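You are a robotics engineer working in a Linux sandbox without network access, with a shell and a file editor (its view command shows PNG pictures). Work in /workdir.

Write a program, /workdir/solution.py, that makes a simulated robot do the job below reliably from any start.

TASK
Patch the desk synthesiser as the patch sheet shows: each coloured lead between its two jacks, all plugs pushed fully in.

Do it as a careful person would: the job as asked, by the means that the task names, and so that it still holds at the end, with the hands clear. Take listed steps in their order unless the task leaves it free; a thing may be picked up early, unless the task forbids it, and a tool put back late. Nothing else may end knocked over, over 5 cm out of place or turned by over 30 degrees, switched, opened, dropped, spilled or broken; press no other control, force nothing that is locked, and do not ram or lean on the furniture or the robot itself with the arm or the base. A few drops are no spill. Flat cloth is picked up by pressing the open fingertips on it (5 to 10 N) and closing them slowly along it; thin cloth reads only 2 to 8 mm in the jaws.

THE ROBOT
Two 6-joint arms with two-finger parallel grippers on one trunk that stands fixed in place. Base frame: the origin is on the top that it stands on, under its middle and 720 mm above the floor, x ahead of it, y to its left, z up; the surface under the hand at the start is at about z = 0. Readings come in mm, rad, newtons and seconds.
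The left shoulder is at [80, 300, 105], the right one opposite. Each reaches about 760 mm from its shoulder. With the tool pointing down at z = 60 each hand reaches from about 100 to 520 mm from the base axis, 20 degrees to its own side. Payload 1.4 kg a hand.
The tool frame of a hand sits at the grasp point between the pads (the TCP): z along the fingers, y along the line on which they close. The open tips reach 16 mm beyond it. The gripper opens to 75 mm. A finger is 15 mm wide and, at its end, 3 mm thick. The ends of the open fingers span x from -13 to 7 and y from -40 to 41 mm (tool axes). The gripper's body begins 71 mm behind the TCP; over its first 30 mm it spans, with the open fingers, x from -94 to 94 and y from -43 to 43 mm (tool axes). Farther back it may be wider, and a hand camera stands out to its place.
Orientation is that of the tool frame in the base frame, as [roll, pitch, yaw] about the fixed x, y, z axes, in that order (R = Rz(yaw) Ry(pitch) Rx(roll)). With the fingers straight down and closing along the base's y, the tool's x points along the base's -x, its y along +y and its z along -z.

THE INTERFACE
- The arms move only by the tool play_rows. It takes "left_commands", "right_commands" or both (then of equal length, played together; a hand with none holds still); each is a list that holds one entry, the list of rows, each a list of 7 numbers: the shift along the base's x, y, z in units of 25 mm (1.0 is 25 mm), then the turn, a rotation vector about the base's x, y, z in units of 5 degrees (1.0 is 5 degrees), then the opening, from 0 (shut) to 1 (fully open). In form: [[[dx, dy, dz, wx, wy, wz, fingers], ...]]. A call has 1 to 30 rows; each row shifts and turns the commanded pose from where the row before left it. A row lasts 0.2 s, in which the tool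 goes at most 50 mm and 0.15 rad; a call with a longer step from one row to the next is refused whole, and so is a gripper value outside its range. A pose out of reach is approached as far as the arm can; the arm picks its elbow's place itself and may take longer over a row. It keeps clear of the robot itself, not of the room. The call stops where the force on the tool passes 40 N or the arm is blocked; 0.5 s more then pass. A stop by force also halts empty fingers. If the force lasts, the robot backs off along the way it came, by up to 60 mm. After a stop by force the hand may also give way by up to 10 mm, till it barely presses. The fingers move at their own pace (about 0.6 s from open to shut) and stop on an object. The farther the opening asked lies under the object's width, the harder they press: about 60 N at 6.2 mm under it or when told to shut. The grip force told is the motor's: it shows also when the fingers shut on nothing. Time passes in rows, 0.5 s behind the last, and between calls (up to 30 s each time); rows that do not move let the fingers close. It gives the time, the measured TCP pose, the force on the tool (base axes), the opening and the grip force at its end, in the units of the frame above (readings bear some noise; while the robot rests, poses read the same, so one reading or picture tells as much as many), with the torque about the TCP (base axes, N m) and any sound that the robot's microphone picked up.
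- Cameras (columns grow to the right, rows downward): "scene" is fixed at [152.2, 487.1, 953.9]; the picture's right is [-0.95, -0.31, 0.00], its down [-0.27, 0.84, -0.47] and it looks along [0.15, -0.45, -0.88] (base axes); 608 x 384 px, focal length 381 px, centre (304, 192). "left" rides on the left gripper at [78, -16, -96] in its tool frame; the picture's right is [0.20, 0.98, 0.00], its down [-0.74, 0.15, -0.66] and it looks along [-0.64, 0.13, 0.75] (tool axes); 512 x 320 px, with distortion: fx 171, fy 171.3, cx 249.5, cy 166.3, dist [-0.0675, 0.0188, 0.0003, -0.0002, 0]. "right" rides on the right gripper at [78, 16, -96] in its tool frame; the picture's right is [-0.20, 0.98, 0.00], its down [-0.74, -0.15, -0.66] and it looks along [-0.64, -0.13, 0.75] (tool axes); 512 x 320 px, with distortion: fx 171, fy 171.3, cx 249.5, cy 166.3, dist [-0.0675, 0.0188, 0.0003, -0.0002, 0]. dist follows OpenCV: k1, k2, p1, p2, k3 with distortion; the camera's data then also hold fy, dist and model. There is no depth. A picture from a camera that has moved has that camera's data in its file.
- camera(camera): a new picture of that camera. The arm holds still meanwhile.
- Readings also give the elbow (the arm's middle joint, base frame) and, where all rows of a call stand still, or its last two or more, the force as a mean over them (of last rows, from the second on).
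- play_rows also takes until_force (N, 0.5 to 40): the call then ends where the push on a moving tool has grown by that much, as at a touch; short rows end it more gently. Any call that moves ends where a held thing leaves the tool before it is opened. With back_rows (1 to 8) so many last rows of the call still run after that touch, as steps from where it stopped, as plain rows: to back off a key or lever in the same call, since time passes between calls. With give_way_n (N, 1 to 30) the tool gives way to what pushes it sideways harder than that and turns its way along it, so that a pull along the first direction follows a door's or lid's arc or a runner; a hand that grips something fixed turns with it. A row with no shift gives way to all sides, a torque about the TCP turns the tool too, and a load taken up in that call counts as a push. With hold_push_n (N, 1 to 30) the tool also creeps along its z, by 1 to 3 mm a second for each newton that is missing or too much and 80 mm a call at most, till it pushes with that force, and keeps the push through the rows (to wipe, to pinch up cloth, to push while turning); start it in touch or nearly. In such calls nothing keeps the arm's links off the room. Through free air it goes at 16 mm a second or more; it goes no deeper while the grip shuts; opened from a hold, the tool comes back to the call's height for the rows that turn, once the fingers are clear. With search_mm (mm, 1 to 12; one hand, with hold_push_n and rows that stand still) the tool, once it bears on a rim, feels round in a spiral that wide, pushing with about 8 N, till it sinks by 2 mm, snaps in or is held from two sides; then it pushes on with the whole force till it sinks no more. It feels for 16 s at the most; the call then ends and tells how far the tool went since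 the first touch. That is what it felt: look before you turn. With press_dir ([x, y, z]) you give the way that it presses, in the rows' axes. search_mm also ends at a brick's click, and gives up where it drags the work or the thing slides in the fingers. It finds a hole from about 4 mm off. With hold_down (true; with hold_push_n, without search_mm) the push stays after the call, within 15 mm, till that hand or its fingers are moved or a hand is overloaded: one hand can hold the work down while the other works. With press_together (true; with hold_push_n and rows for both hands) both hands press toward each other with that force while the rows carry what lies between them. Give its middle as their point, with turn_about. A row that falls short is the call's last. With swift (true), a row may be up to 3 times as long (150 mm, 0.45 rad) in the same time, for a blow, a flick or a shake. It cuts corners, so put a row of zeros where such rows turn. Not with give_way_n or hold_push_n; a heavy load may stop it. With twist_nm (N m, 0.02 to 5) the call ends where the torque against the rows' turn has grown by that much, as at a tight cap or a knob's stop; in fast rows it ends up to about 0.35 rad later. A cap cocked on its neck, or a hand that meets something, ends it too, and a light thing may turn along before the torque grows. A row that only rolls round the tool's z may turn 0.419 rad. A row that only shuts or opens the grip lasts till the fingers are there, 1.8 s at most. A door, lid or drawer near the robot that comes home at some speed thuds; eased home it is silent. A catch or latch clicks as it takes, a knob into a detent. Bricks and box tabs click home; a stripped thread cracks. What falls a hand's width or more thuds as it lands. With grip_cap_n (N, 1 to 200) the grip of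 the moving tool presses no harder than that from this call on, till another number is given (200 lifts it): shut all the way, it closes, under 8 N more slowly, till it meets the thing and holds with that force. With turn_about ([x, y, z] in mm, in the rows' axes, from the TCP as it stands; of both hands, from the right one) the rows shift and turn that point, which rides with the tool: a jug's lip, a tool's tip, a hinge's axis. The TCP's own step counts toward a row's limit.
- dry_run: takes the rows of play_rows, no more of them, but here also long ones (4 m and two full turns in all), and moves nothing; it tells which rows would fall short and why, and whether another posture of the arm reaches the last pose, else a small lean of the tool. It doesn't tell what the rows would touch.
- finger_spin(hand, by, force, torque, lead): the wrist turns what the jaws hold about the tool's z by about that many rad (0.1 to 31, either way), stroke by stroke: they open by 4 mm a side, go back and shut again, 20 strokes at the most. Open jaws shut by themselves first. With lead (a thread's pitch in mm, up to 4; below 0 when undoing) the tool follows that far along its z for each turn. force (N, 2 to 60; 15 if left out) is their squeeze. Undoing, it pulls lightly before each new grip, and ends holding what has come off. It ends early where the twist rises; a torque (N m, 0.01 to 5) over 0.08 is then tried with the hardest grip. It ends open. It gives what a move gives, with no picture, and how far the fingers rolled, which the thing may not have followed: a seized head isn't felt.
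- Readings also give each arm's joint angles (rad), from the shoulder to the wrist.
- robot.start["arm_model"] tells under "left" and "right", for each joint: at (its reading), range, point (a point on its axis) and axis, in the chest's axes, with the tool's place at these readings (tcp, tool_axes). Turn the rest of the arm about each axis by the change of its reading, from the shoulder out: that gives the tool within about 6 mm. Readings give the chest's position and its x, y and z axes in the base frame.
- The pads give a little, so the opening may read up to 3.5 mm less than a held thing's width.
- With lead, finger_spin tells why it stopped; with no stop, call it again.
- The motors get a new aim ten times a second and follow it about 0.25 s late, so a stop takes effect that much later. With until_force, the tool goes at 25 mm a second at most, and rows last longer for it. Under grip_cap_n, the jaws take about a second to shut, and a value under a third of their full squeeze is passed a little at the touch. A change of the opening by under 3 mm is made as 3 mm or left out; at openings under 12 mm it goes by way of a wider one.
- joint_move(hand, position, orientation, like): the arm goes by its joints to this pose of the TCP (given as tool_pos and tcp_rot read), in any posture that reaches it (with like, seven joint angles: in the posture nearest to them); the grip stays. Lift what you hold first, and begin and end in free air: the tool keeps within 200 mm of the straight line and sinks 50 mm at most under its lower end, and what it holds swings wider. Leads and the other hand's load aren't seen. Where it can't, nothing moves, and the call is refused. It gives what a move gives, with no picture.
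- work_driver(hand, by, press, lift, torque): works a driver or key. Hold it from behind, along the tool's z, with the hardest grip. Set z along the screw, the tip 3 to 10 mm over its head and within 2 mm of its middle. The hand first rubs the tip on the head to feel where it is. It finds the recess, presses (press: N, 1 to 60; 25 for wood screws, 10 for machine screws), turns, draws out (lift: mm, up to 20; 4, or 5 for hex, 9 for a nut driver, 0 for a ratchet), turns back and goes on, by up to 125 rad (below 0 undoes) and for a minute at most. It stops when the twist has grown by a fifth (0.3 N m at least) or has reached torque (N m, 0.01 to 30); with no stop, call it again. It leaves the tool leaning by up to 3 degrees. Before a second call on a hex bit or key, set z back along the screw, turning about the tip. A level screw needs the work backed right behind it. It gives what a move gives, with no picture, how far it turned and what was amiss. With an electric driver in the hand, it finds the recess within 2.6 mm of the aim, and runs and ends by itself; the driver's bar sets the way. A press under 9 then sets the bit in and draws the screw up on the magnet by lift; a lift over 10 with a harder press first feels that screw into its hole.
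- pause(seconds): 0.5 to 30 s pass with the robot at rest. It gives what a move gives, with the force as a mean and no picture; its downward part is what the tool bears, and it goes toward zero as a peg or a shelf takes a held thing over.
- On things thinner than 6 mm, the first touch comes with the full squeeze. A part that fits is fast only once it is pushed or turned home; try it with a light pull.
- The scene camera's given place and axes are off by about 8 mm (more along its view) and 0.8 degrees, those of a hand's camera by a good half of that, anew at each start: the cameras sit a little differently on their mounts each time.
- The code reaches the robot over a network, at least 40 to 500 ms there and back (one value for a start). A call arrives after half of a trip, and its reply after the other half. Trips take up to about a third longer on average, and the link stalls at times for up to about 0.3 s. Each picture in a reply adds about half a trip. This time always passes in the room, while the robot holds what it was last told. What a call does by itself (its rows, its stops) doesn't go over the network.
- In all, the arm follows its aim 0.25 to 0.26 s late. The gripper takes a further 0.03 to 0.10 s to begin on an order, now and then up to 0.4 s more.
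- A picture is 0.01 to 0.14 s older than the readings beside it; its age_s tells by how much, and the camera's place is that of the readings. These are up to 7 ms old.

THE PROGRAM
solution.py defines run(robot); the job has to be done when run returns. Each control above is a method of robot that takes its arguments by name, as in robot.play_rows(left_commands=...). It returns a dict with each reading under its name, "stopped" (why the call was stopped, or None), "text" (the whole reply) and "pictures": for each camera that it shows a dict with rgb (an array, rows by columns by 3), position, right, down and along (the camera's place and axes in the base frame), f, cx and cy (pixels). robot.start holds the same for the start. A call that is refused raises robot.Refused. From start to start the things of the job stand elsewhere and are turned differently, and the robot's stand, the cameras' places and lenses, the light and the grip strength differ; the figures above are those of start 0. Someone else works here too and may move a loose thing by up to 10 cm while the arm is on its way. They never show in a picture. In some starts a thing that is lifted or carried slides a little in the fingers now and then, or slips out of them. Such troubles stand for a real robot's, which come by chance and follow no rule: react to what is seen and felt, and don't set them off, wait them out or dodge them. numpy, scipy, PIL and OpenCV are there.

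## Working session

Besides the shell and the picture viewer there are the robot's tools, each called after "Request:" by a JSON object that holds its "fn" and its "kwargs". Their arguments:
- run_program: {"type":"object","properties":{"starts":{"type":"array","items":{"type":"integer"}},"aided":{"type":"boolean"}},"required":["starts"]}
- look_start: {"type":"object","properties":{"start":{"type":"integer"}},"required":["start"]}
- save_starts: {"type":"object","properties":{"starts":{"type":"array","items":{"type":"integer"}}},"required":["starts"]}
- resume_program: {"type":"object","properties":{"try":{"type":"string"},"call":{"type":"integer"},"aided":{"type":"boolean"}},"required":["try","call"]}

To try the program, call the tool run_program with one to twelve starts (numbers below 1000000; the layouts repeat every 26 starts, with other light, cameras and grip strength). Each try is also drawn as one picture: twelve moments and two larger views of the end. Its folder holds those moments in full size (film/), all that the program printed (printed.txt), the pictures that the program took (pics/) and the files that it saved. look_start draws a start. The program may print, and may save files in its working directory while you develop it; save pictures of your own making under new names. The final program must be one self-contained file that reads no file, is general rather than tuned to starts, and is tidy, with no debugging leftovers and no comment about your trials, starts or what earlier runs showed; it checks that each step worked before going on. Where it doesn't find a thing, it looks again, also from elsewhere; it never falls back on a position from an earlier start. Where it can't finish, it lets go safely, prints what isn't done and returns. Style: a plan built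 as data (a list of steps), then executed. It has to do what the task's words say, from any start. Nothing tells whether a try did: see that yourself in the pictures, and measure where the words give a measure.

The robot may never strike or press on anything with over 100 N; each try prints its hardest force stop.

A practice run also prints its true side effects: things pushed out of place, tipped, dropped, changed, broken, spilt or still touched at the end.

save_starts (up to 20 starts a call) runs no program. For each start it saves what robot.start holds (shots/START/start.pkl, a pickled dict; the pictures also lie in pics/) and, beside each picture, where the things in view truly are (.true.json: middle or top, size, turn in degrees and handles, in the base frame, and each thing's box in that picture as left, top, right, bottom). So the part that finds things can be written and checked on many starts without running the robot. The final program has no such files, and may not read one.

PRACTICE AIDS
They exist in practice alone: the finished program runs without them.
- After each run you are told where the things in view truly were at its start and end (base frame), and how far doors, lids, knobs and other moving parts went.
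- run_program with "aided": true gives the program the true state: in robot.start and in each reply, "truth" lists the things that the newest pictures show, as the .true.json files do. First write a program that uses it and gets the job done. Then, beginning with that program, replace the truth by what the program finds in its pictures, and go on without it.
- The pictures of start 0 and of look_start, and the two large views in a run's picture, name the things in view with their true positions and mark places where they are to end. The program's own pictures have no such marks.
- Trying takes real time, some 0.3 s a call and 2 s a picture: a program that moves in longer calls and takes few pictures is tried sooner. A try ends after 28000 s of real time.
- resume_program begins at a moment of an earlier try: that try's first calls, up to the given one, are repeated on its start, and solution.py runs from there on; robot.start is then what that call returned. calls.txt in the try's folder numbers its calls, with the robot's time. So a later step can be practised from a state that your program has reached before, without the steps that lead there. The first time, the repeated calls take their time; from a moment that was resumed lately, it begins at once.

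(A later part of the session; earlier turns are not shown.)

View /workdir/tmp/a.png

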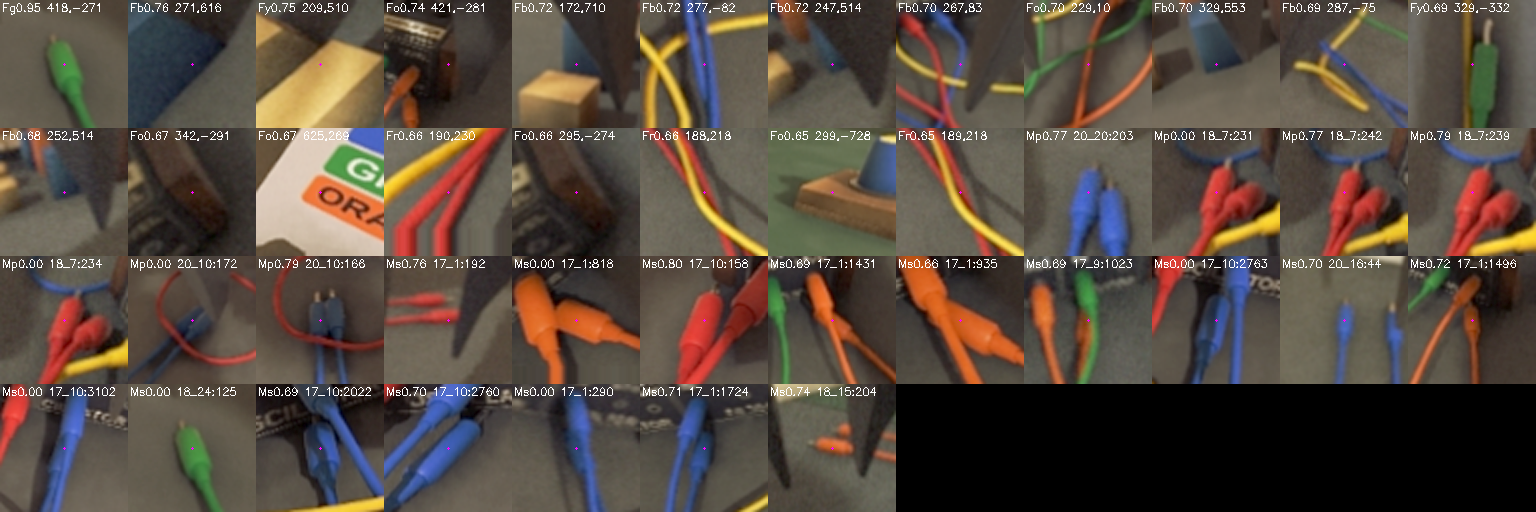

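```bash
cd /workdir && wc -l src/*.py && cat mk.sh ed.py && cat src/00_head.py src/10_geometry.py
```

```text
   13 src/00_head.py
  120 src/10_geometry.py
  140 src/20_panel.py
   29 src/30_fingers.py
  218 src/40_plugs.py
   42 src/45_sheet.py
   61 src/50_chain.py
  193 src/60_arm.py
  168 src/70_bench.py
   92 src/75_insertion.py
  643 src/80_job.py
   48 src/90_run.py
 1767 total
#!/bin/bash
# dev build: mk.sh [experiment]
cd /workdir; python3 - "$@" <<'P'
import glob,sys
parts=[open(f).read().strip('\n') for f in sorted(glob.glob('src/*.py'))+sys.argv[1:]+['exp/devlog.py']]
open('solution.py','w').write('\n\n\n'.join(parts)+'\n')
P
python3 -m py_compile solution.py
def sub(path,old,new,count=1):
    s=open(path).read(); assert old in s,(path,old[:60]); open(path,'w').write(s.replace(old,new,count))
def between(path,start,end,new):
    s=open(path).read(); i=s.index(start); j=s.index(end,i) if end else len(s); open(path,'w').write(s[:i]+new+s[j:])
B,I,J,P,A,R='src/70_bench.py','src/75_insertion.py','src/80_job.py','src/40_plugs.py','src/60_arm.py','src/90_run.py'
"""Patches the desk synthesiser as its patch sheet shows."""

import math
from collections import Counter, namedtuple
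from functools import lru_cache
from itertools import product

import cv2
import numpy as np
from PIL import Image, ImageDraw, ImageFont
from scipy import ndimage
from scipy.optimize import least_squares, minimize
from scipy.spatial.transform import Rotation
# ---------------------------------------------------------------- geometry

def pose(rotation=None, position=(0, 0, 0)):
    """A rigid placement as a 4 x 4 matrix."""
    matrix = np.eye(4)
    if rotation is not None:
        matrix[:3, :3] = rotation
    matrix[:3, 3] = position
    return matrix


def nudge(twist):
    """The placement of a shift (mm) and a rotation vector (rad)."""
    return pose(cv2.Rodrigues(np.array(twist[3:], float))[0], twist[:3])


def twist_of(matrix):
    return np.r_[matrix[:3, 3], Rotation.from_matrix(matrix[:3, :3]).as_rotvec()]


def turn_between(first, second):
    """The rotation vector, in the outer frame, that turns one placement into the other."""
    return cv2.Rodrigues(second[:3, :3] @ first[:3, :3].T)[0].ravel()


def inverse(matrix):
    return pose(matrix[:3, :3].T, -matrix[:3, :3].T @ matrix[:3, 3])


def carry(matrix, points):
    return np.asarray(points, float) @ matrix[:3, :3].T + matrix[:3, 3]


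def unit(vector):
    return np.asarray(vector, float) / np.linalg.norm(vector, axis=-1, keepdims=True)


def apart(first, second):
    return float(np.linalg.norm(first[:3, 3] - second[:3, 3]))


def about_z(degrees):
    return Rotation.from_euler("z", degrees, degrees=True).as_matrix()


def wrap(degrees):
    return (degrees + 180) % 360 - 180


def heading_of(direction):
    return math.degrees(math.atan2(direction[1], direction[0]))


def hand_axes(heading, lean, roll=0):
    """Tool axes: fingers down, their tips leaning toward the heading, rolled about it (degrees)."""
    turn = Rotation.from_euler("ZXY", [heading, roll, -lean], degrees=True)
    return turn.as_matrix() @ np.diag([-1.0, 1.0, -1.0])


def hand_pose(x, y, z, heading, lean, roll=0):
    return pose(hand_axes(heading, lean, roll), (x, y, z))


def moved(matrix, shift):
    return pose(None, shift) @ matrix


def at_height(matrix, z):
    return moved(matrix, (0, 0, z - matrix[2, 3]))


def on_desk(matrix):
    return pose(about_z(heading_of(matrix[:3, 0])), (*matrix[:2, 3], 0))


class View:
    """A picture with its lens. Points are given in the camera's own frame."""

    def __init__(self, picture):
        self.rgb = np.ascontiguousarray(picture["rgb"], np.uint8)
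        self.size = np.array(self.rgb.shape[1::-1])
        self.focal = np.array([picture["f"], picture.get("fy", picture["f"])], float)
        self.centre = np.array([picture["cx"], picture["cy"]], float)
        self.dist = np.array(picture.get("dist", np.zeros(5)), float)
        axes = np.column_stack([picture["right"], picture["down"], picture["along"]])
        self.told = pose(Rotation.from_matrix(axes).as_matrix(), picture["position"])
        self.log_grey = np.log(cv2.cvtColor(self.rgb, cv2.COLOR_RGB2GRAY).astype(np.float32) + 8)

    def project(self, points):
        depth = np.maximum(points[..., 2], 1.0)
        x, y = np.clip(points[..., 0] / depth, -4, 4), np.clip(points[..., 1] / depth, -4, 4)
        k1, k2, p1, p2, k3 = self.dist
        r = x * x + y * y
        gain = 1 + r * (k1 + r * (k2 + r * k3))
        bent = np.stack([x * gain + 2 * p1 * x * y + p2 * (r + 2 * x * x),
                         y * gain + p1 * (r + 2 * y * y) + 2 * p2 * x * y], -1)
        return bent * self.focal + self.centre

    def rays(self, pixels):
        lens = np.array([[self.focal[0], 0, self.centre[0]], [0, self.focal[1], self.centre[1]], [0, 0, 1]])
        flat = cv2.undistortPointsIter(np.asarray(pixels, float).reshape(-1, 1, 2), lens, self.dist, None, None,
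                                       (cv2.TERM_CRITERIA_COUNT, 20, 0)).reshape(-1, 2)
        return unit(np.column_stack([flat, np.ones(len(flat))]))

    def inside(self, pixels, margin=1):
        return np.all((pixels >= margin) & (pixels <= self.size - 1 - margin), -1)

    def sample(self, image, points):
        """The image's values at a grid of points, and which of the points it shows."""
        pixels = self.project(points).astype(np.float32)
        values = cv2.remap(image, pixels, None, cv2.INTER_LINEAR, borderMode=cv2.BORDER_REPLICATE)
        return values, self.inside(pixels) & (points[..., 2] > 1)


def blur(image, sigma):
    return cv2.GaussianBlur(image, (0, 0), sigma)


def ramp(values, low, high):
    return np.clip((values - low) / (high - low), 0, 1)
```

```bash
cd /workdir && cat src/80_job.py src/90_run.py
```

```text
# ---------------------------------------------------------------- handling the leads

# For each lean of the fingers (degrees), how far (mm) the plug's middle lies ahead of the TCP.
# The first two keep the fingers off the panel when the plug is home; with the others it is only moved elsewhere.
GRIP_AHEAD = {28: 8.0, 21: 9.5, 12: 3.5, 2: 0.5}
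LEAN, INSERTING_LEANS = 28, (28, 21)
GRIP_OPENING, PANEL_OPENING = 28.0, 24.0
HOVER, CARRY_HEIGHT = 55.0, 105.0
SURE_SCORE = 0.8
POKES = 5
PLUG_ROOM = patch_of(range(-30, 30, 2), range(-22, 23, 2), -4)  # the part of the desk that a plug and the fingers need
CORD_BEND, CORD_SPAN = 150.0, 300.0  # from a plug to the bend of its cord, and to its other plug at the most
CORD_REACH = 420.0                   # from a plug in its jack, along the slack cord, to the other plug at the most
HOME_WITHIN, UNSNAPPED = 2.0, 6.0    # how far (mm) a plug may seem to stand out, and where it rests before the snap
AWKWARD = 7.0                        # the cost of a grasp from which on it may be better to drag the plug by its cord
TIME_LIMIT = 1800.0

Grasp = namedtuple("Grasp", "arm flipped lean roll askew", defaults=(0, 0))
Choice = namedtuple("Choice", "cost plug grasp jack")
Drag = namedtuple("Drag", "cost stretch grasp shift end")


def lowest_tip(tool, opening):
    return carry(tool, [fingertip(side, opening) for side in (1, -1)])[:, 2].min()


def grasp_pose(place, grasp):
    """The hand's pose with its fingertips on the desk, either side of a lying plug."""
    ahead = 0 if grasp.flipped else GRIP_AHEAD[grasp.lean]
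    tool = pose(hand_axes(180 * grasp.flipped + grasp.askew, grasp.lean), (-ahead, 0, 0))
    tool = at_height(tool, -PLUG_RADIUS - lowest_tip(tool, 0))
    tool = place @ nudge([0, 0, 0, math.radians(grasp.roll), 0, 0]) @ tool
    return moved(tool, (0, 0, -lowest_tip(tool, GRIP_OPENING)))


def usual_hold(lean=LEAN):
    """The place of a plug in the tool frame when all has gone as planned."""
    return inverse(grasp_pose(lying(0, 0, 0), Grasp(None, False, lean))) @ lying(0, 0, 0)


def between_fingers(held):
    """A plug's place in the tool frame once the flat pads have lined it up."""
    axis = unit(held[:3, 0] * (1, 0, 1))
    across = np.array([0.0, np.sign(held[1, 1]), 0.0])
    return pose(np.column_stack([axis, across, np.cross(axis, across)]), held[:3, 3] * (1, 0, 1))


def alike(plug, other):
    return apart(plug.place, other.place) < 15 and plug.place[:3, 0] @ other.place[:3, 0] > 0.9


def trailing(place, held_at, shift):
    """Where a lying plug comes to rest when a point of its cord is dragged along the desk."""
    point, span = place[:3, 3], math.dist(place[:3, 3], held_at)
    for hand in held_at + np.outer(np.linspace(0, 1, 9), shift):
        point = hand + min(span, math.dist(point, hand)) * unit(point - hand)
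    return lying(*point[:2], heading_of(point - held_at - shift))


class Job(Bench):
    """Finds the plugs, and takes them to their jacks."""

    def __init__(self, robot):
        super().__init__(robot)
        self.loose = []     # the plugs seen on the desk
        self.tried = []     # places and grasps of earlier picks
        self.poked = {}     # jack: the colour that was last aimed at it
        self.firm = set()   # jacks whose plug snapped, or went no farther
        self.home = {}      # jack: how far its plug seemed to stand out when it was found to be fully in
        self.troubled = False

    @property
    def late(self):
        return max(arm.clock for arm in self.arms) > TIME_LIMIT

    # Finding plugs.

    def viewpoints(self):
        spots = ((-10, 320, 0), (110, 330, 0), (-80, 130, 0), (-90, 300, 35), (-170, 130, 0), (20, 360, 40), (-150, 220, -40))
        for arm in self.arms:
            for x, y, heading in spots:
                for lean, height in ((10, 140), (22, 140), (30, 120)):
                    goal = self.panel @ hand_pose(x, arm.outward * y, height, arm.outward * heading, lean)
                    if arm.reaches(goal) and self.clearance(goal, FULL_OPENING) > 20:
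                        yield arm, goal
                        break

    def is_loose(self, plug, camera):
        """False for what only seems to lie on the desk: a plug in its jack, or something on the case."""
        sight = unit(plug.place[:3, 3] - camera[:3, 3])
        for jack, colour in self.seated.items():
            offset = (self.panel @ jack_place(jack, PIN_LENGTH))[:3, 3] - camera[:3, 3]
            if colour == plug.colour and np.linalg.norm(np.cross(offset, sight)) < 14:
                return False
        return self.case_distance(plug.place[:3, 3]) > 0

    def spot_plugs(self, arm, colours, reach=300):
        """Looks from where the hand is, and updates what is known of the loose plugs."""
        sighting = arm.look()
        found = PlugPicture(sighting.view).find(sighting.camera, colours, arm.tool[:3, 3], reach)
        found = [plug for plug in found if self.is_loose(plug, sighting.camera)]
        note('plugs',found=[tuple(p) for p in found],camera=sighting.camera)
        dbg(arm.side,'sees',*['%s%.2f/%.2f(%d,%d,%d)'%(p.colour[0],p.score,p.clutter,*p.place[:2,3],heading_of(p.place[:3,0])) for p in found])
        for colour in colours:
            fresh = [plug for plug in found if plug.colour == colour and plug.score > SURE_SCORE]
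            older = [plug for plug in self.loose if plug.colour == colour
                     and all(apart(plug.place, other.place) > 20 for other in fresh)]
            count = 2 - list(self.seated.values()).count(colour)
            self.loose = [plug for plug in self.loose if plug.colour != colour] + (fresh + older)[:count]
        return found

    def viewpoints_near(self, place):
        return sorted(self.viewpoints(), key=lambda view: apart(view[1] @ pose(None, (-20, 0, 100)), place))

    def visit(self, arm, goal):
        self.use(arm)
        self.rise(arm, CARRY_HEIGHT)
        arm.fingers = FULL_OPENING
        arm.travel(goal)

    def survey(self):
        """Looks over the desk until both plugs of every colour are known."""
        viewpoints = list(self.viewpoints())
        per_arm = [[view for view in viewpoints if view[0] is arm] for arm in self.arms[::-1]]
        for arm, goal in [view for start in (0, 2) for views in per_arm for view in views[start:start + 2]]:
            if all(sum(plug.colour == colour for plug in self.loose) == 2 for colour in self.patch):
                return
            self.visit(arm, goal)
            self.spot_plugs(arm, self.patch)

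    def promising(self, plugs, colour):
        return [plug for plug in plugs
                if plug.colour == colour and plug.score > SURE_SCORE and len(self.grasps_tried(plug)) < 3]

    def search(self, colour, jack):
        """Looks for loose plugs of the colour, first where one was last seen. Views that agree make one surer."""
        hints = [plug.place for plug in self.loose if plug.colour == colour] or [self.panel @ jack_place(jack, -60)]
        seen = []
        for arm, goal in self.viewpoints_near(hints[0]):
            self.visit(arm, goal)
            seen += [plug._replace(score=plug.score + 0.06 * sum(alike(plug, other) for other in seen))
                     for plug in self.spot_plugs(arm, [colour])]
            if self.promising(seen, colour):
                return self.promising(seen, colour)
        if not seen:
            raise Trouble(f"no {colour} plug was found")
        return seen

    # Choosing how to take a plug.

    def jack_roll(self, arm, jack, lean=LEAN):
        """The least roll with which the hand can put a plug into the jack, or None."""
        for roll in (0, 10, -10, 20, -20, 30, -30):
            goals = [self.panel @ jack_place(jack, depth, roll) @ inverse(usual_hold(lean))
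                     for depth in (-STAND_OFF, PIN_LENGTH + 25)]
            if arm.reaches(*goals, at_height(goals[0], CARRY_HEIGHT)):
                return roll
        return None

    def jack_for(self, arm, jack):
        """Where an arm takes a plug: to its jack, else to a spare one for the other arm to take over, else None."""
        if self.jack_roll(arm, jack) is not None:
            return jack
        taken = set(self.seated).union(*self.patch.values())
        spares = sorted(set(range(len(JACK_NAMES))) - taken, key=lambda spare: abs(spare - jack))
        return next((spare for spare in spares if all(self.jack_roll(other, spare) is not None for other in self.arms)), None)

    def grasp_gap(self, place, grasp):
        """How far (mm) the hand stays from other things in a grasp. Minus infinity rules the grasp out."""
        poses = [moved(grasp_pose(place, grasp), (0, 0, up)) for up in (0, HOVER)]
        gap = min(self.clearance(tool, GRIP_OPENING) for tool in poses)
        return gap if gap > 3 and grasp.arm.reaches(*poses) else -math.inf

    def crowding(self, place, grasp):
        return min(self.grasp_gap(place, grasp) - 12, 0) ** 2 / 36

    def grasps_tried(self, plug):
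        return [grasp for place, grasp in self.tried if apart(place, plug.place) < 15]

    def choose(self, plugs, jack, limit=math.inf):
        """The plug and the grasp that promise the least trouble.

        The plug nearer to the case goes first, since the cord would drag it against the case.
        """
        best = Choice(limit, None, None, None)
        inner = min(plugs, key=lambda plug: self.case_distance(plug.place[:3, 3]))
        for arm, lean in product(self.arms, GRIP_AHEAD):
            target = self.jack_for(arm, jack) if lean in INSERTING_LEANS else None
            jack_roll = None if target is None else self.jack_roll(arm, target, lean)
            for plug, flipped, roll in product(plugs, (False, True), (0, 12, -12, 24, -24)):
                grasp, earlier = Grasp(arm, flipped, lean, roll), self.grasps_tried(plug)
                inserts = jack_roll is not None and not flipped
                cost = (10 * plug.clutter + 20 * max(SURE_SCORE - plug.score, 0) + 2 * len(earlier) + earlier.count(grasp)
                        + 0.6 * (plug is not inner) + (roll / 18) ** 2 + 2 * flipped + (LEAN - lean) / 20
                        - arm.outward * plug.place[1, 3] / 1000
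                        + (abs(jack_roll) / 25 + 3 * (target != jack) + 0.5 * (lean != LEAN) if inserts else 4))
                if cost < best.cost:
                    cost += self.crowding(plug.place, grasp)
                    if cost < best.cost:
                        best = Choice(cost, plug, grasp, target if inserts else None)
        return best

    # Picking up and laying down.

    def hover(self, place, grasp):
        """Brings the open hand above a place, ready for a grasp."""
        arm, goal = grasp.arm, moved(grasp_pose(place, grasp), (0, 0, HOVER))
        self.tried.append((place, grasp))
        self.use(arm)
        self.rise(arm, CARRY_HEIGHT)
        arm.fingers = GRIP_OPENING
        arm.travel(*[each for each in (at_height(goal, CARRY_HEIGHT), goal) if arm.reaches(each)])

    def touch_down(self, arm, goal):
        """Lowers the hand until the desk stops it."""
        arm.shift(moved(goal, (0, 0, 9)))
        if arm.tool[2, 3] - goal[2, 3] < 22:
            arm.note_slack()
            for deeper in (7, 12):
                arm.lead_through([arm.reading_for(moved(goal, (0, 0, -deeper))) @ arm.slack], 5)
                if arm.tool[2, 3] - goal[2, 3] + deeper > 4:
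                    break
        dbg('touch',lowest_tip(arm.tool,arm.opening),arm.force)
        if lowest_tip(arm.tool, arm.opening) > 8:
            raise Trouble(f"something is in the {arm.side} fingers' way")

    def close_on(self, place, grasp):
        """Sets the fingertips on the desk either side of a place and closes them. Gives the desk's height there."""
        arm, goal = grasp.arm, grasp_pose(place, grasp)
        self.touch_down(arm, goal)
        if np.any(np.abs((arm.tool[:3, 3] - goal[:3, 3]) @ place[:3, :2]) > (3, 4)):
            arm.shift(moved(arm.tool, (0, 0, 10)))
            self.touch_down(arm, goal)
        desk = np.clip(lowest_tip(arm.tool, arm.opening), -2, 2)
        dbg('down',(arm.tool[:3, 3] - goal[:3, 3]) @ place[:3, :3],desk)
        if abs(grasp.roll) > 15:  # the lower fingertip leaves the desk as it closes
            arm.grip(17)
            arm.lead_through([moved(arm.aim, (0, 0, -4))], 5)
        arm.grip(0)
        return desk

    def forget(self, plug):
        """Drops a plug from those known to lie on the desk. The lead's other plug may have moved with it."""
        self.loose = [other._replace(score=0) if other.colour == plug.colour else other for other in self.loose
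                      if other.colour != plug.colour or apart(other.place, plug.place) > 15]

    def pick(self, plug, grasp):
        """Takes a plug off the desk. Gives its place in the tool frame, or None if it doesn't lie as thought."""
        arm = grasp.arm
        self.hover(plug.place, grasp)
        near = next((other for other in self.spot_plugs(arm, [plug.colour], 130) if alike(plug, other)), None)
        if near is None:
            self.loose = [other for other in self.loose if apart(other.place, plug.place) > 15]
        if near is None or self.grasp_gap(near.place, grasp) < 0:
            return None
        sight = near.place[:3, 3] - (arm.tool @ arm.mount)[:3, 3]
        height = self.close_on(near.place, grasp) + 1  # the closing pads lift the plug a little
        self.forget(near)
        if not arm.holds_plug:
            raise Trouble(f"the fingers closed to {arm.opening} mm, not on the {plug.colour} plug")
        return between_fingers(inverse(arm.tool) @ moved(near.place, sight * height / sight[2]))

    def choose_stretch(self, arm, plug, stretches):
        """The stretch of a plug's cord that an arm grips best, with the grasp."""
        best = Choice(math.inf, None, None, None)
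        for stretch, flipped, lean, askew in product(stretches, (False, True), GRIP_AHEAD, (0, 35, -35)):
            grasp = Grasp(arm, flipped, lean, 0, askew)
            cost = (8 * stretch.clutter + apart(stretch.place, plug.place) / 80 + lean / 30 + abs(askew) / 35
                    + len(self.grasps_tried(stretch)))
            if cost < best.cost:
                cost += self.crowding(stretch.place, grasp)
                if cost < best.cost:
                    best = Choice(cost, stretch, grasp, None)
        return best

    def plan_drag(self, plug, jack, picture, camera, limit):
        """Where to grip a plug's cord and which way to drag it, so that the plug ends where it is easy to take."""
        best, tether = Drag(limit, None, None, None, None), self.tether(plug.colour)
        grips = [self.choose_stretch(arm, plug, picture.cord_of(plug, camera)) for arm in self.arms]
        for (cost, stretch, grasp, _), length, turn in product([grip for grip in grips if grip.cost < limit],
                                                               (50, 85, 120), (0, 30, -30, 60, -60, 90, -90)):
< truncated lines 282-389 >
...."""
        takers = [Grasp(other, False, LEAN) for other in self.arms if self.jack_for(other, jack) is not None]
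        usable = []
        for cost, place, natural in self.laying_spots((arm.tool @ held)[:3, 3], plug):
            tool = place @ inverse(held)
            if len(usable) == 12 or cost > 12:
                break
            if self.clearance(tool, GRIP_OPENING) > 10 and arm.reaches(tool, at_height(tool, CARRY_HEIGHT)) and any(
                    min(self.grasp_gap(place, grasp), self.grasp_gap(natural, grasp)) > 15 for grasp in takers):
                usable.append((cost, place, tool))
        if not usable:
            raise Trouble(f"there is no spot to lay the {plug.colour} plug down")
        self.carry_to(arm, plug.colour, usable[0][2])
        sighting = arm.look()
        picture = PlugPicture(sighting.view)
        _, place, tool = min(usable, key=lambda spot: spot[0]
                             + 30 * picture.cords(sighting.camera, carry(spot[1], PLUG_ROOM)).mean())
        dbg('lay',place[:2,3],heading_of(place[:3,0]))
        arm.travel(at_height(tool, CARRY_HEIGHT), moved(tool, (0, 0, 25)), step=20)
        arm.shift(moved(tool, (0, 0, -1)))
        arm.grip(GRIP_OPENING)
        arm.travel(moved(tool, (0, 0, HOVER)), step=15)
        self.loose.insert(0, Plug(plug.colour, place, 0, 0))

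    # Inserting.

    def check_hold(self, arm, colour, held, view):
        """The plug's place in the fingers as the picture shows it, or None where it has slid too far."""
        local = inverse(arm.mount) @ held
        upward = np.cross(unit(local[:3, 3]), local[:3, 1])
        values, score = PlugPicture(view).fit(colour, lambda values: moved(local, values @ [upward, local[:3, 1]]),
                                              np.zeros(2), (1.5, 1), np.array([3, 0.7]))
        fitted = held @ pose(None, (values[0] / (upward @ local[:3, 0]), 0, 0))
        dbg('hold',values,score,arm.opening)
        note('hold',held=held,fit=fitted,mount=arm.mount,tool=arm.tool,colour=colour)
        return fitted if score > 0.6 and abs(values[0]) < 4.5 and abs(values[1]) < 1.5 else None

    def release(self, insertion):
        """Eases off, opens and lifts the fingers clear of the plug."""
        arm = insertion.arm
        insertion.ease()
        arm.grip(PANEL_OPENING)
        arm.travel(insertion.clear_of(arm.tool), at_height(insertion.goal(-STAND_OFF), CARRY_HEIGHT), step=15)

    def insert(self, arm, colour, held, jack):
        """Takes the held plug to its jack and pushes it in. Tells whether it got in."""
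        lean = min(INSERTING_LEANS, key=lambda lean: np.linalg.norm(usual_hold(lean)[:3, 0] - held[:3, 0]))
        roll = self.jack_roll(arm, jack, lean)
        if roll is None:
            return False
        insertion = Insertion(arm, held, jack, roll, self.panel)
        self.carry_to(arm, colour, insertion.goal(-STAND_OFF))
        _, insertion.panel = self.sight_panel(arm)
        above = at_height(insertion.goal(-STAND_OFF), CARRY_HEIGHT)
        arm.travel(*[above] * (apart(above, arm.tool) > 15), insertion.goal(-STAND_OFF), step=15)
        sighting, insertion.panel = self.sight_panel(arm)
        insertion.held = self.check_hold(arm, colour, held, sighting.view)
        misses = []
        while insertion.held is not None and arm.holds_plug and len(misses) < POKES:
            self.poked[jack] = self.seated[jack] = colour
            snapped = insertion.poke(likeliest_hole(misses))
            if not snapped:
                _, panel = self.sight_panel(arm)
                dbg('stuck',insertion.tip(panel))
                if insertion.tip(panel)[0] < 5:
                    insertion.meet_panel(panel)
                    misses.append((insertion.aside, insertion.tip(panel)[1:]))
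                    insertion.ease(-11)
                    del self.seated[jack]
                    continue
            if insertion.push_home(18, 21, snapped=snapped):
                self.firm.add(jack)
            self.release(insertion)
            return True
        if not arm.holds_plug:
            raise Trouble(f"the {colour} plug slipped out of the fingers")
        return False

    def vacate(self, jack):
        self.seated.pop(jack, None)
        self.firm.discard(jack)
        self.home.pop(jack, None)

    def grip_in_jack(self, arm, jack, out):
        """Grips the plug that stands so far (mm) out of a jack."""
        self.look_at_jack(arm, jack, 0)
        insertion = Insertion(arm, usual_hold(), jack, self.jack_roll(arm, jack) or 0, self.sight_panel(arm)[1])
        arm.travel(insertion.clear_of(insertion.goal(PIN_LENGTH - out)), step=15)
        _, insertion.panel = self.sight_panel(arm)
        for _ in range(2):
            arm.shift(insertion.goal(PIN_LENGTH - out))
        arm.grip(0)
        arm.note_slack()
        _, insertion.panel = self.sight_panel(arm)
        insertion.held = between_fingers(inverse(arm.tool) @ insertion.panel @ jack_place(jack, PIN_LENGTH - out))
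        dbg('gripped',arm.opening,insertion.held[:3,3],usual_hold()[:3,3])
        if not arm.holds_plug:
            if arm.opening < 9:
                self.vacate(jack)
                self.poked.pop(jack, None)
            self.release(insertion)
            raise Trouble(f"the fingers found no plug in {JACK_NAMES[jack]}")
        return insertion

    def reseat(self, jack, out):
        """Pushes home a plug that stands out of its jack. One that is past the snap needs less force."""
        insertion = self.grip_in_jack(self.arm_for(jack), jack, out)
        insertion.push_home(*(15, 18, 21, 24)[:1 if jack in self.firm and out < UNSNAPPED - 1.5 else 4])
        self.firm.add(jack)
        self.release(insertion)

    def replug(self, old, out, jack):
        """Takes a plug out of a jack and puts it into the same or another one."""
        arm, colour = self.arm_for(jack), self.seated[old]
        insertion = self.grip_in_jack(arm, old, out)
        if not insertion.pull_out():
            self.release(insertion)
            raise Trouble(f"the plug didn't come out of {JACK_NAMES[old]}")
        self.vacate(old)
        self.poked.pop(old, None)
        if not self.insert(arm, colour, insertion.held, jack):
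            self.lay_down(arm, Plug(colour, arm.tool @ insertion.held, 0, 0), insertion.held, jack)

    # Checking.

    def arm_for(self, jack):
        arms = [arm for arm in self.arms if self.jack_roll(arm, jack) is not None]
        if not arms:
            raise Trouble(f"no hand reaches {JACK_NAMES[jack]}")
        return max(arms, key=lambda arm: arm.outward * carry(self.panel, jack_point(jack))[1])

    def look_at_jack(self, arm, jack, aside):
        """Brings the hand above the jack, or so far (mm) to the arm's own side of that."""
        self.use(arm)
        self.rise(arm, CARRY_HEIGHT)
        place = jack_place(jack, -STAND_OFF, self.jack_roll(arm, jack) or 0, (arm.outward * aside, 0))
        goal = at_height(self.panel @ place @ inverse(usual_hold()), CARRY_HEIGHT)
        arm.fingers = PANEL_OPENING
        if apart(goal, arm.tool) > 10 and arm.reaches(goal):
            arm.travel(goal)

    def seating(self, picture, panel, jack):
        """How far (mm) the jack's plug stands out: infinite if it is gone, None if the picture doesn't tell."""
        colour = self.seated[jack]

        def placing(values):
            return panel @ jack_place(jack, PIN_LENGTH - values[0], 0, (values[1], 0))

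        fits = [picture.fit(colour, placing, np.array([out, 0.0]), (3, 1), np.array([10, 1])) for out in (0, 8)]
        values, score = max(fits, key=lambda fit: fit[1])
        dbg('seating',jack,values,score)
        if score > 0.78 and abs(values[1]) < 3:
            return values[0]
        body = carry(placing((0, 0)), patch_of(range(-13, 0), range(-4, 5), 0))
        own, shown = picture.view.sample(picture.maps[colour], body)
        return math.inf if shown.all() and own.mean() < 0.15 else None

    def inspect(self, arm, jacks):
        """What one picture from where the hand is tells of the jacks' plugs."""
        sighting, panel = self.sight_panel(arm)
        picture = PlugPicture(sighting.view)
        return [self.seating(picture, inverse(sighting.camera) @ panel, jack) for jack in jacks]

    def stands_out(self, jack):
        """How far (mm) a jack's plug stands out, infinite if it is gone. Looks from more sides where needed."""
        arm = self.busy if self.jack_roll(self.busy, jack) is not None else self.arm_for(jack)
        verdicts = []
        for aside in (0, 40, -30):
            self.look_at_jack(arm, jack, aside)
            verdicts += self.inspect(arm, [jack])
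            if verdicts[-1] not in (None, math.inf):
                return verdicts[-1]
        return math.inf if verdicts.count(math.inf) > 1 else 0 if jack in self.firm else UNSNAPPED

    def check_all(self):
        """Looks along the panel and forgets that a plug is home where it doesn't look so."""
        for first in range(0, len(JACK_NAMES), 3):
            jacks = [jack for jack in range(first, first + 3) if jack in self.home]
            if jacks:
                arm = self.arm_for(first + 1)
                self.look_at_jack(arm, first + 1, 0)
                for jack, out in zip(jacks, self.inspect(arm, jacks)):
                    allowed = max(HOME_WITHIN, self.home[jack] + 0.7)
                    if (out is None or out > allowed) and self.stands_out(jack) > allowed:
                        del self.home[jack]

    # Putting it together.

    def fetch(self, colour, jack):
        """Takes a plug off the desk and puts it into a jack, or else moves it to where it is easier to take."""
        plugs = self.promising(self.loose, colour) or self.search(colour, jack)
        cost, plug, grasp, target = self.choose(plugs, jack)
        clearest = max(plugs, key=lambda plug: plug.score - 0.05 * len(self.grasps_tried(plug)))
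        if cost > AWKWARD and self.drag(plug or clearest, jack, cost):
            return
        if plug is None:
            raise Trouble(f"no hand can take the {colour} plug")
        dbg('take',colour,plug.place[:2,3],heading_of(plug.place[:3,0]),grasp.arm.side,grasp[1:],cost,target)
        held = self.pick(plug, grasp)
        if held is not None:
            self.lift(grasp.arm, plug)
            if target is None or not self.insert(grasp.arm, colour, held, target):
                self.lay_down(grasp.arm, plug, held, jack)

    def connect(self, colour, jack):
        """Looks and acts in turn until a plug of the colour is seen to be home in the jack."""
        self.seated.update({other: colour for other in self.poked if self.poked[other] == colour
                            and (other == jack or other not in self.patch[colour])})
        pushes = 0
        for _ in range(8):
            spares = [other for other in self.seated if self.seated[other] == colour and other not in self.patch[colour]]
            now = next((other for other in [jack] + spares if other in self.seated), None)
            out = math.inf if now is None else self.stands_out(now)
            if now == jack and out <= HOME_WITHIN + min(pushes, 1):
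                self.home[jack] = out
                return
            if self.late:
                break
            if now is None:
                self.fetch(colour, jack)
            elif out == math.inf:
                self.vacate(now)
            elif now == jack and pushes < 2:
                pushes += 1
                self.reseat(jack, out)
            else:
                pushes = 0
                self.replug(now, out, jack)
        raise Trouble(f"the {colour} plug didn't go into {JACK_NAMES[jack]}")

    def let_go(self):
        """After a trouble: stops pressing, sets down what a hand carries, opens it and lifts it."""
        self.troubled = False
        for arm in self.arms:
            arm.relax()
            low = at_height(arm.tool, 25)
            if arm.holds_plug and arm.tool[2, 3] > 60 and self.clearance(low, GRIP_OPENING) > 5 and arm.reaches(low):
                arm.travel(low, step=15)
            if arm.fingers < PANEL_OPENING:
                arm.grip(PANEL_OPENING)
            self.rise(arm, CARRY_HEIGHT)

    def connections(self):
        """The colours and jacks in a good order: leads that lie on top or before the panel first."""
        def rank(colour):
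            plugs = [plug for plug in self.loose if plug.colour == colour]
            before = [carry(inverse(self.panel), plug.place[:3, 3]) - (-100, 0, 0) for plug in plugs]
            return (sum(max(plug.clutter - 0.08, 0) for plug in plugs) * 10 + 2 - len(plugs)
                    + min((np.linalg.norm(point) for point in before), default=0) / 500)

        order = []
        for colour in sorted(self.patch, key=rank):
            side = sum(carry(inverse(self.panel), plug.place[:3, 3])[1] for plug in self.loose if plug.colour == colour)
            order += [(colour, jack) for jack in sorted(self.patch[colour], reverse=bool(side < 0))]
        return [(colour, jack) for colour, jack in order if jack not in self.home]
# ---------------------------------------------------------------- the plan

Step = namedtuple("Step", "name action arguments")


def preparing_plan(job):
    plan = [Step(f"park the {arm.side} arm", job.park, (arm,)) for arm in job.arms]
    for arm in job.arms:
        plan += [Step(f"measure the {arm.side} fingers", job.measure_fingers, (arm,)),
                 Step(f"measure the {arm.side} arm", job.measure_arm, (arm,))]
    return plan + [Step("read the sheet", job.read_sheet, ()), Step("look over the desk", job.survey, ())]


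def patching_plan(job):
    """A step for each plug that isn't home yet."""
    return [Step(f"{colour} lead into {JACK_NAMES[jack]}", job.connect, (colour, jack))
            for colour, jack in job.connections()]


def attempt(job, step, tries=3):
    """Carries out a step, letting go and beginning anew after a trouble. Tells whether it worked."""
    for count in range(tries):
        try:
            dbg('STEP',step.name)
            if job.troubled:
                job.let_go()
            step.action(*step.arguments)
            return True
        except Trouble as trouble:
            print(f"{step.name}: {trouble}")
            job.troubled = True
    return False


def run(robot):
    job = Job(robot)
    undone = next(([step] for step in preparing_plan(job) if not attempt(job, step)), [])
    if not undone:
        for _ in range(3):
            for step in patching_plan(job) + [Step("check all plugs", job.check_all, ())]:
                if not job.late:
                    attempt(job, step)
            undone = patching_plan(job)
            if not undone:
                break
    for arm in job.arms:
        attempt(job, Step(f"clear the {arm.side} hand", job.park, (arm,)))
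    print("Not done: " + "; ".join(step.name for step in undone) if undone else "The synthesiser is patched.")
```

```bash
cd /workdir && cat src/70_bench.py
```

```text
# ---------------------------------------------------------------- getting to know the bench

def hand_points(opening):
    """Points on and between the fingers, on the gripper's body and on the camera (tool frame)."""
    fingers = [(x, side * (opening / 2 + 3 + 9 * part), 16 - 76 * part) for part in np.linspace(0, 1, 7)
               for x in np.linspace(-4 - 46 * part, 7 + 20 * part, 3) for side in (1, 0, -1)]
    body = [(x, y, z) for x in (-70, -20, 30) for y in (-43, 0, 43) for z in (-64, -105)]
    camera = [(x, y, -100) for x in (60, 92) for y in (-26, 0, 26)]
    return np.array(fingers + body + camera)


def box_distance(points, low, high):
    beyond = np.maximum(np.array(low) - points, points - np.array(high))
    return np.linalg.norm(np.maximum(beyond, 0), axis=-1) + np.minimum(beyond.max(-1), 0)


def way_aside(arm):
    return [hand_pose(x, arm.outward * y, z, arm.outward * heading, 35)
            for x, y, z, heading in ((320, 330, 200, 0), (280, 470, 260, 40), (170, 550, 300, 70))]


class Bench:
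    """The two arms, where the synthesiser and the sheet stand, and what the sheet asks for."""

    def __init__(self, robot):
        self.arms = [Arm(robot, side) for side in ("left", "right")]
        self.panel = pose(None, (335, 0, 0))
        self.sheet = None
        self.patch = {}
        self.seated = {}    # jack: the colour thought to be in it
        self.high_views = []
        self.busy = None

    def case_distance(self, points):
        return box_distance(carry(inverse(self.panel), points), (-2, -CASE_HALF_WIDTH, -50),
                            (CASE_DEPTH, CASE_HALF_WIDTH, CASE_HEIGHT))

    def clearance(self, tool, opening):
        """How far (mm) the hand stays from the synthesiser, the plugs in it and the sheet."""
        points = carry(tool, hand_points(opening))
        sheet = usual_sheet(self.panel) if self.sheet is None else self.sheet
        gaps = [self.case_distance(points), box_distance(carry(inverse(sheet), points), (-5, -215, -220), (150, 215, 115))]
        gaps += [box_distance(carry(inverse(self.panel), points) - jack_point(jack), (-35, -5, -50), (0, 5, 6))
                 for jack in self.seated]
        return float(np.min(gaps))

    def rise(self, arm, height):
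        """Lifts the hand. It turns and draws toward the middle of its reach only as far as the joints need."""
        tool = arm.tool
        if tool[2, 3] < height - 10:
            heading = heading_of(tool[:3, 1]) - 90
            turned = [at_height(tool, height)] + [hand_pose(*tool[:2, 3], height, heading * part, 28) for part in (1, 0.5, 0)]
            inward = unit((340 - tool[0, 3], arm.outward * 300 - tool[1, 3], 0))
            choices = [moved(choice, pull * inward) for pull in (0, 20, 50, 120) for choice in turned]
            arm.travel(next((choice for choice in choices if arm.reaches(choice)), choices[-1]))

    def park(self, arm):
        """Swings an arm aside, so far that the other hand has room beside its foot."""
        if apart(arm.tool, way_aside(arm)[-1]) > 40:
            self.rise(arm, 130)
            arm.travel(*way_aside(arm))

    def use(self, arm):
        """Gets the other arm out of the way, and this one out of its parking place."""
        self.park(next(other for other in self.arms if other is not arm))
        if apart(arm.tool, way_aside(arm)[-1]) < 40:
            arm.travel(*way_aside(arm)[-2::-1])
        self.busy = arm

    def measure_fingers(self, arm):
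        """Looks at the fingertips against the wall, which tells how the camera sits on the hand."""
        self.use(arm)
        for opening, y, z, heading in ((75, 260, 290, -5), (45, 190, 290, -10), (75, 300, 330, 0), (60, 200, 340, 10)):
            arm.fingers = opening
            arm.travel(hand_pose(390, arm.outward * y, z, arm.outward * heading, 76))
            sighting = arm.look()
            note('tips',opening=arm.opening)
            self.high_views.append((arm, sighting))
            for side in (1, -1):
                pixel = find_fingertip(sighting.view, arm.told_mount, side, arm.opening)
                if pixel is not None:
                    arm.tips.append((sighting.view, fingertip(side, arm.opening), pixel))
            if len(arm.tips) >= 4:
                return
        raise Trouble(f"the {arm.side} fingertips don't show")

    def find_panel(self, arm):
        """Searches for the panel from well above and before it. Gives the sighting and the fit."""
        for x, y, heading in ((240, 110, 0), (220, 20, 0), (270, 170, -15), (190, 110, 0)):
            arm.travel(hand_pose(x, arm.outward * y, 140, arm.outward * heading, 45))
            sighting = arm.look()
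            fit = search_print(PANEL, sighting.view, sighting.camera, self.panel, 120, 20, 9)
            if fit:
                return sighting, fit
        raise Trouble("the synthesiser's panel wasn't found")

    def measure_arm(self, arm):
        """Looks at the panel from several sides and learns from that how the arm's readings are off."""
        self.use(arm)
        arm.fingers, arm.fits, out = 30, [], arm.outward
        sighting, fit = self.find_panel(arm)
        views = [(-60, out * 150, 90, 0, 28), (-70, out * 220, 110, -out * 30, 28), (-70, out * 60, 110, out * 22, 22),
                 (-60, -out * 30, 80, 0, 35), (-100, out * 100, 110, 0, 40), (-50, out * 90, 120, -out * 15, 30)]
        while True:
            if fit:
                arm.fits.append((sighting.joints, fit))
                note('cal',fit=tuple(fit))
                self.panel, misfit = calibrate(self.arms, self.panel)
                dbg(arm.side,'cal',fit.support,misfit,twist_of(self.panel)*[1,1,1,57.3,57.3,57.3])
                if misfit > 7:
                    raise Trouble("the views of the panel disagree")
            goals = [self.panel @ hand_pose(*view) for view in views]
            usable = [index for index, goal in enumerate(goals) if arm.reaches(goal)]
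            if len(arm.fits) == 5 or not usable:
                break
            arm.travel(goals[usable[0]])
            del views[usable[0]]
            sighting = arm.look()
            fit = search_print(PANEL, sighting.view, sighting.camera, self.panel, 16, 4, 3)
        if len(arm.fits) < 3:
            raise Trouble(f"the {arm.side} camera saw the panel too seldom")

    def read_sheet(self):
        """Reads the diagram from the views taken so far, then from more places until they agree."""
        readings = []
        places = [(arm, hand_pose(x, arm.outward * y, z, -arm.outward * heading, 70))
                  for x, y, z, heading in ((20, 150, 290, 12), (0, 30, 300, 0), (60, 240, 300, 30), (-50, 100, 250, 5))
                  for arm in self.arms]
        views = list(self.high_views)
        while views or places:
            if views:
                arm, sighting = views.pop(0)
            else:
                arm, place = places.pop(0)
                if not arm.reaches(self.panel @ place):
                    continue
                self.use(arm)
                self.rise(arm, 150)
                arm.travel(self.panel @ place)
                sighting = arm.look()
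            camera = arm.true_pose(sighting.joints) @ arm.mount
            if self.sheet is None:
                fit = search_print(SHEET, sighting.view, camera, usual_sheet(self.panel), 130, 12, 0)
            else:
                fit = search_print(SHEET, sighting.view, camera, self.sheet, 12, 0, 0)
            self.sheet = camera @ inverse(fit.camera) if fit else None
            if fit:
                readings.append(read_diagram(sighting.view, fit.camera))
                dbg('sheet',fit.support,''.join((x or '?')[0] for x in readings[-1]))
                self.patch = agreed_patch(readings)
                if self.patch:
                    return
        raise Trouble("the patch sheet couldn't be read")

    def sight_panel(self, arm):
        """A picture and the panel's pose as this hand sees it from here. Follows a synthesiser that was moved."""
        sighting = arm.look()
        for reach, turn, least_support in ((5, 0, 0.28), (25, 8, 0.28), (120, 20, 0.3), (5, 0, 0.15)):
            fit = search_print(PANEL, sighting.view, sighting.camera, self.panel, reach, turn, 0, least_support)
            if fit:
                seen = sighting.camera @ inverse(fit.camera)
                note('panel',fit=tuple(fit),camera=sighting.camera)
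                if fit.support<0.33 or reach>5: dbg('panel weak',fit.support,reach)
                if apart(seen, self.panel) > 10 or np.linalg.norm(turn_between(seen, self.panel)) > 0.05:
                    dbg('panel moved',twist_of(inverse(self.panel)@seen),fit.support)
                    self.panel = on_desk(seen)
                return sighting, seen
        raise Trouble("the panel doesn't show")
```

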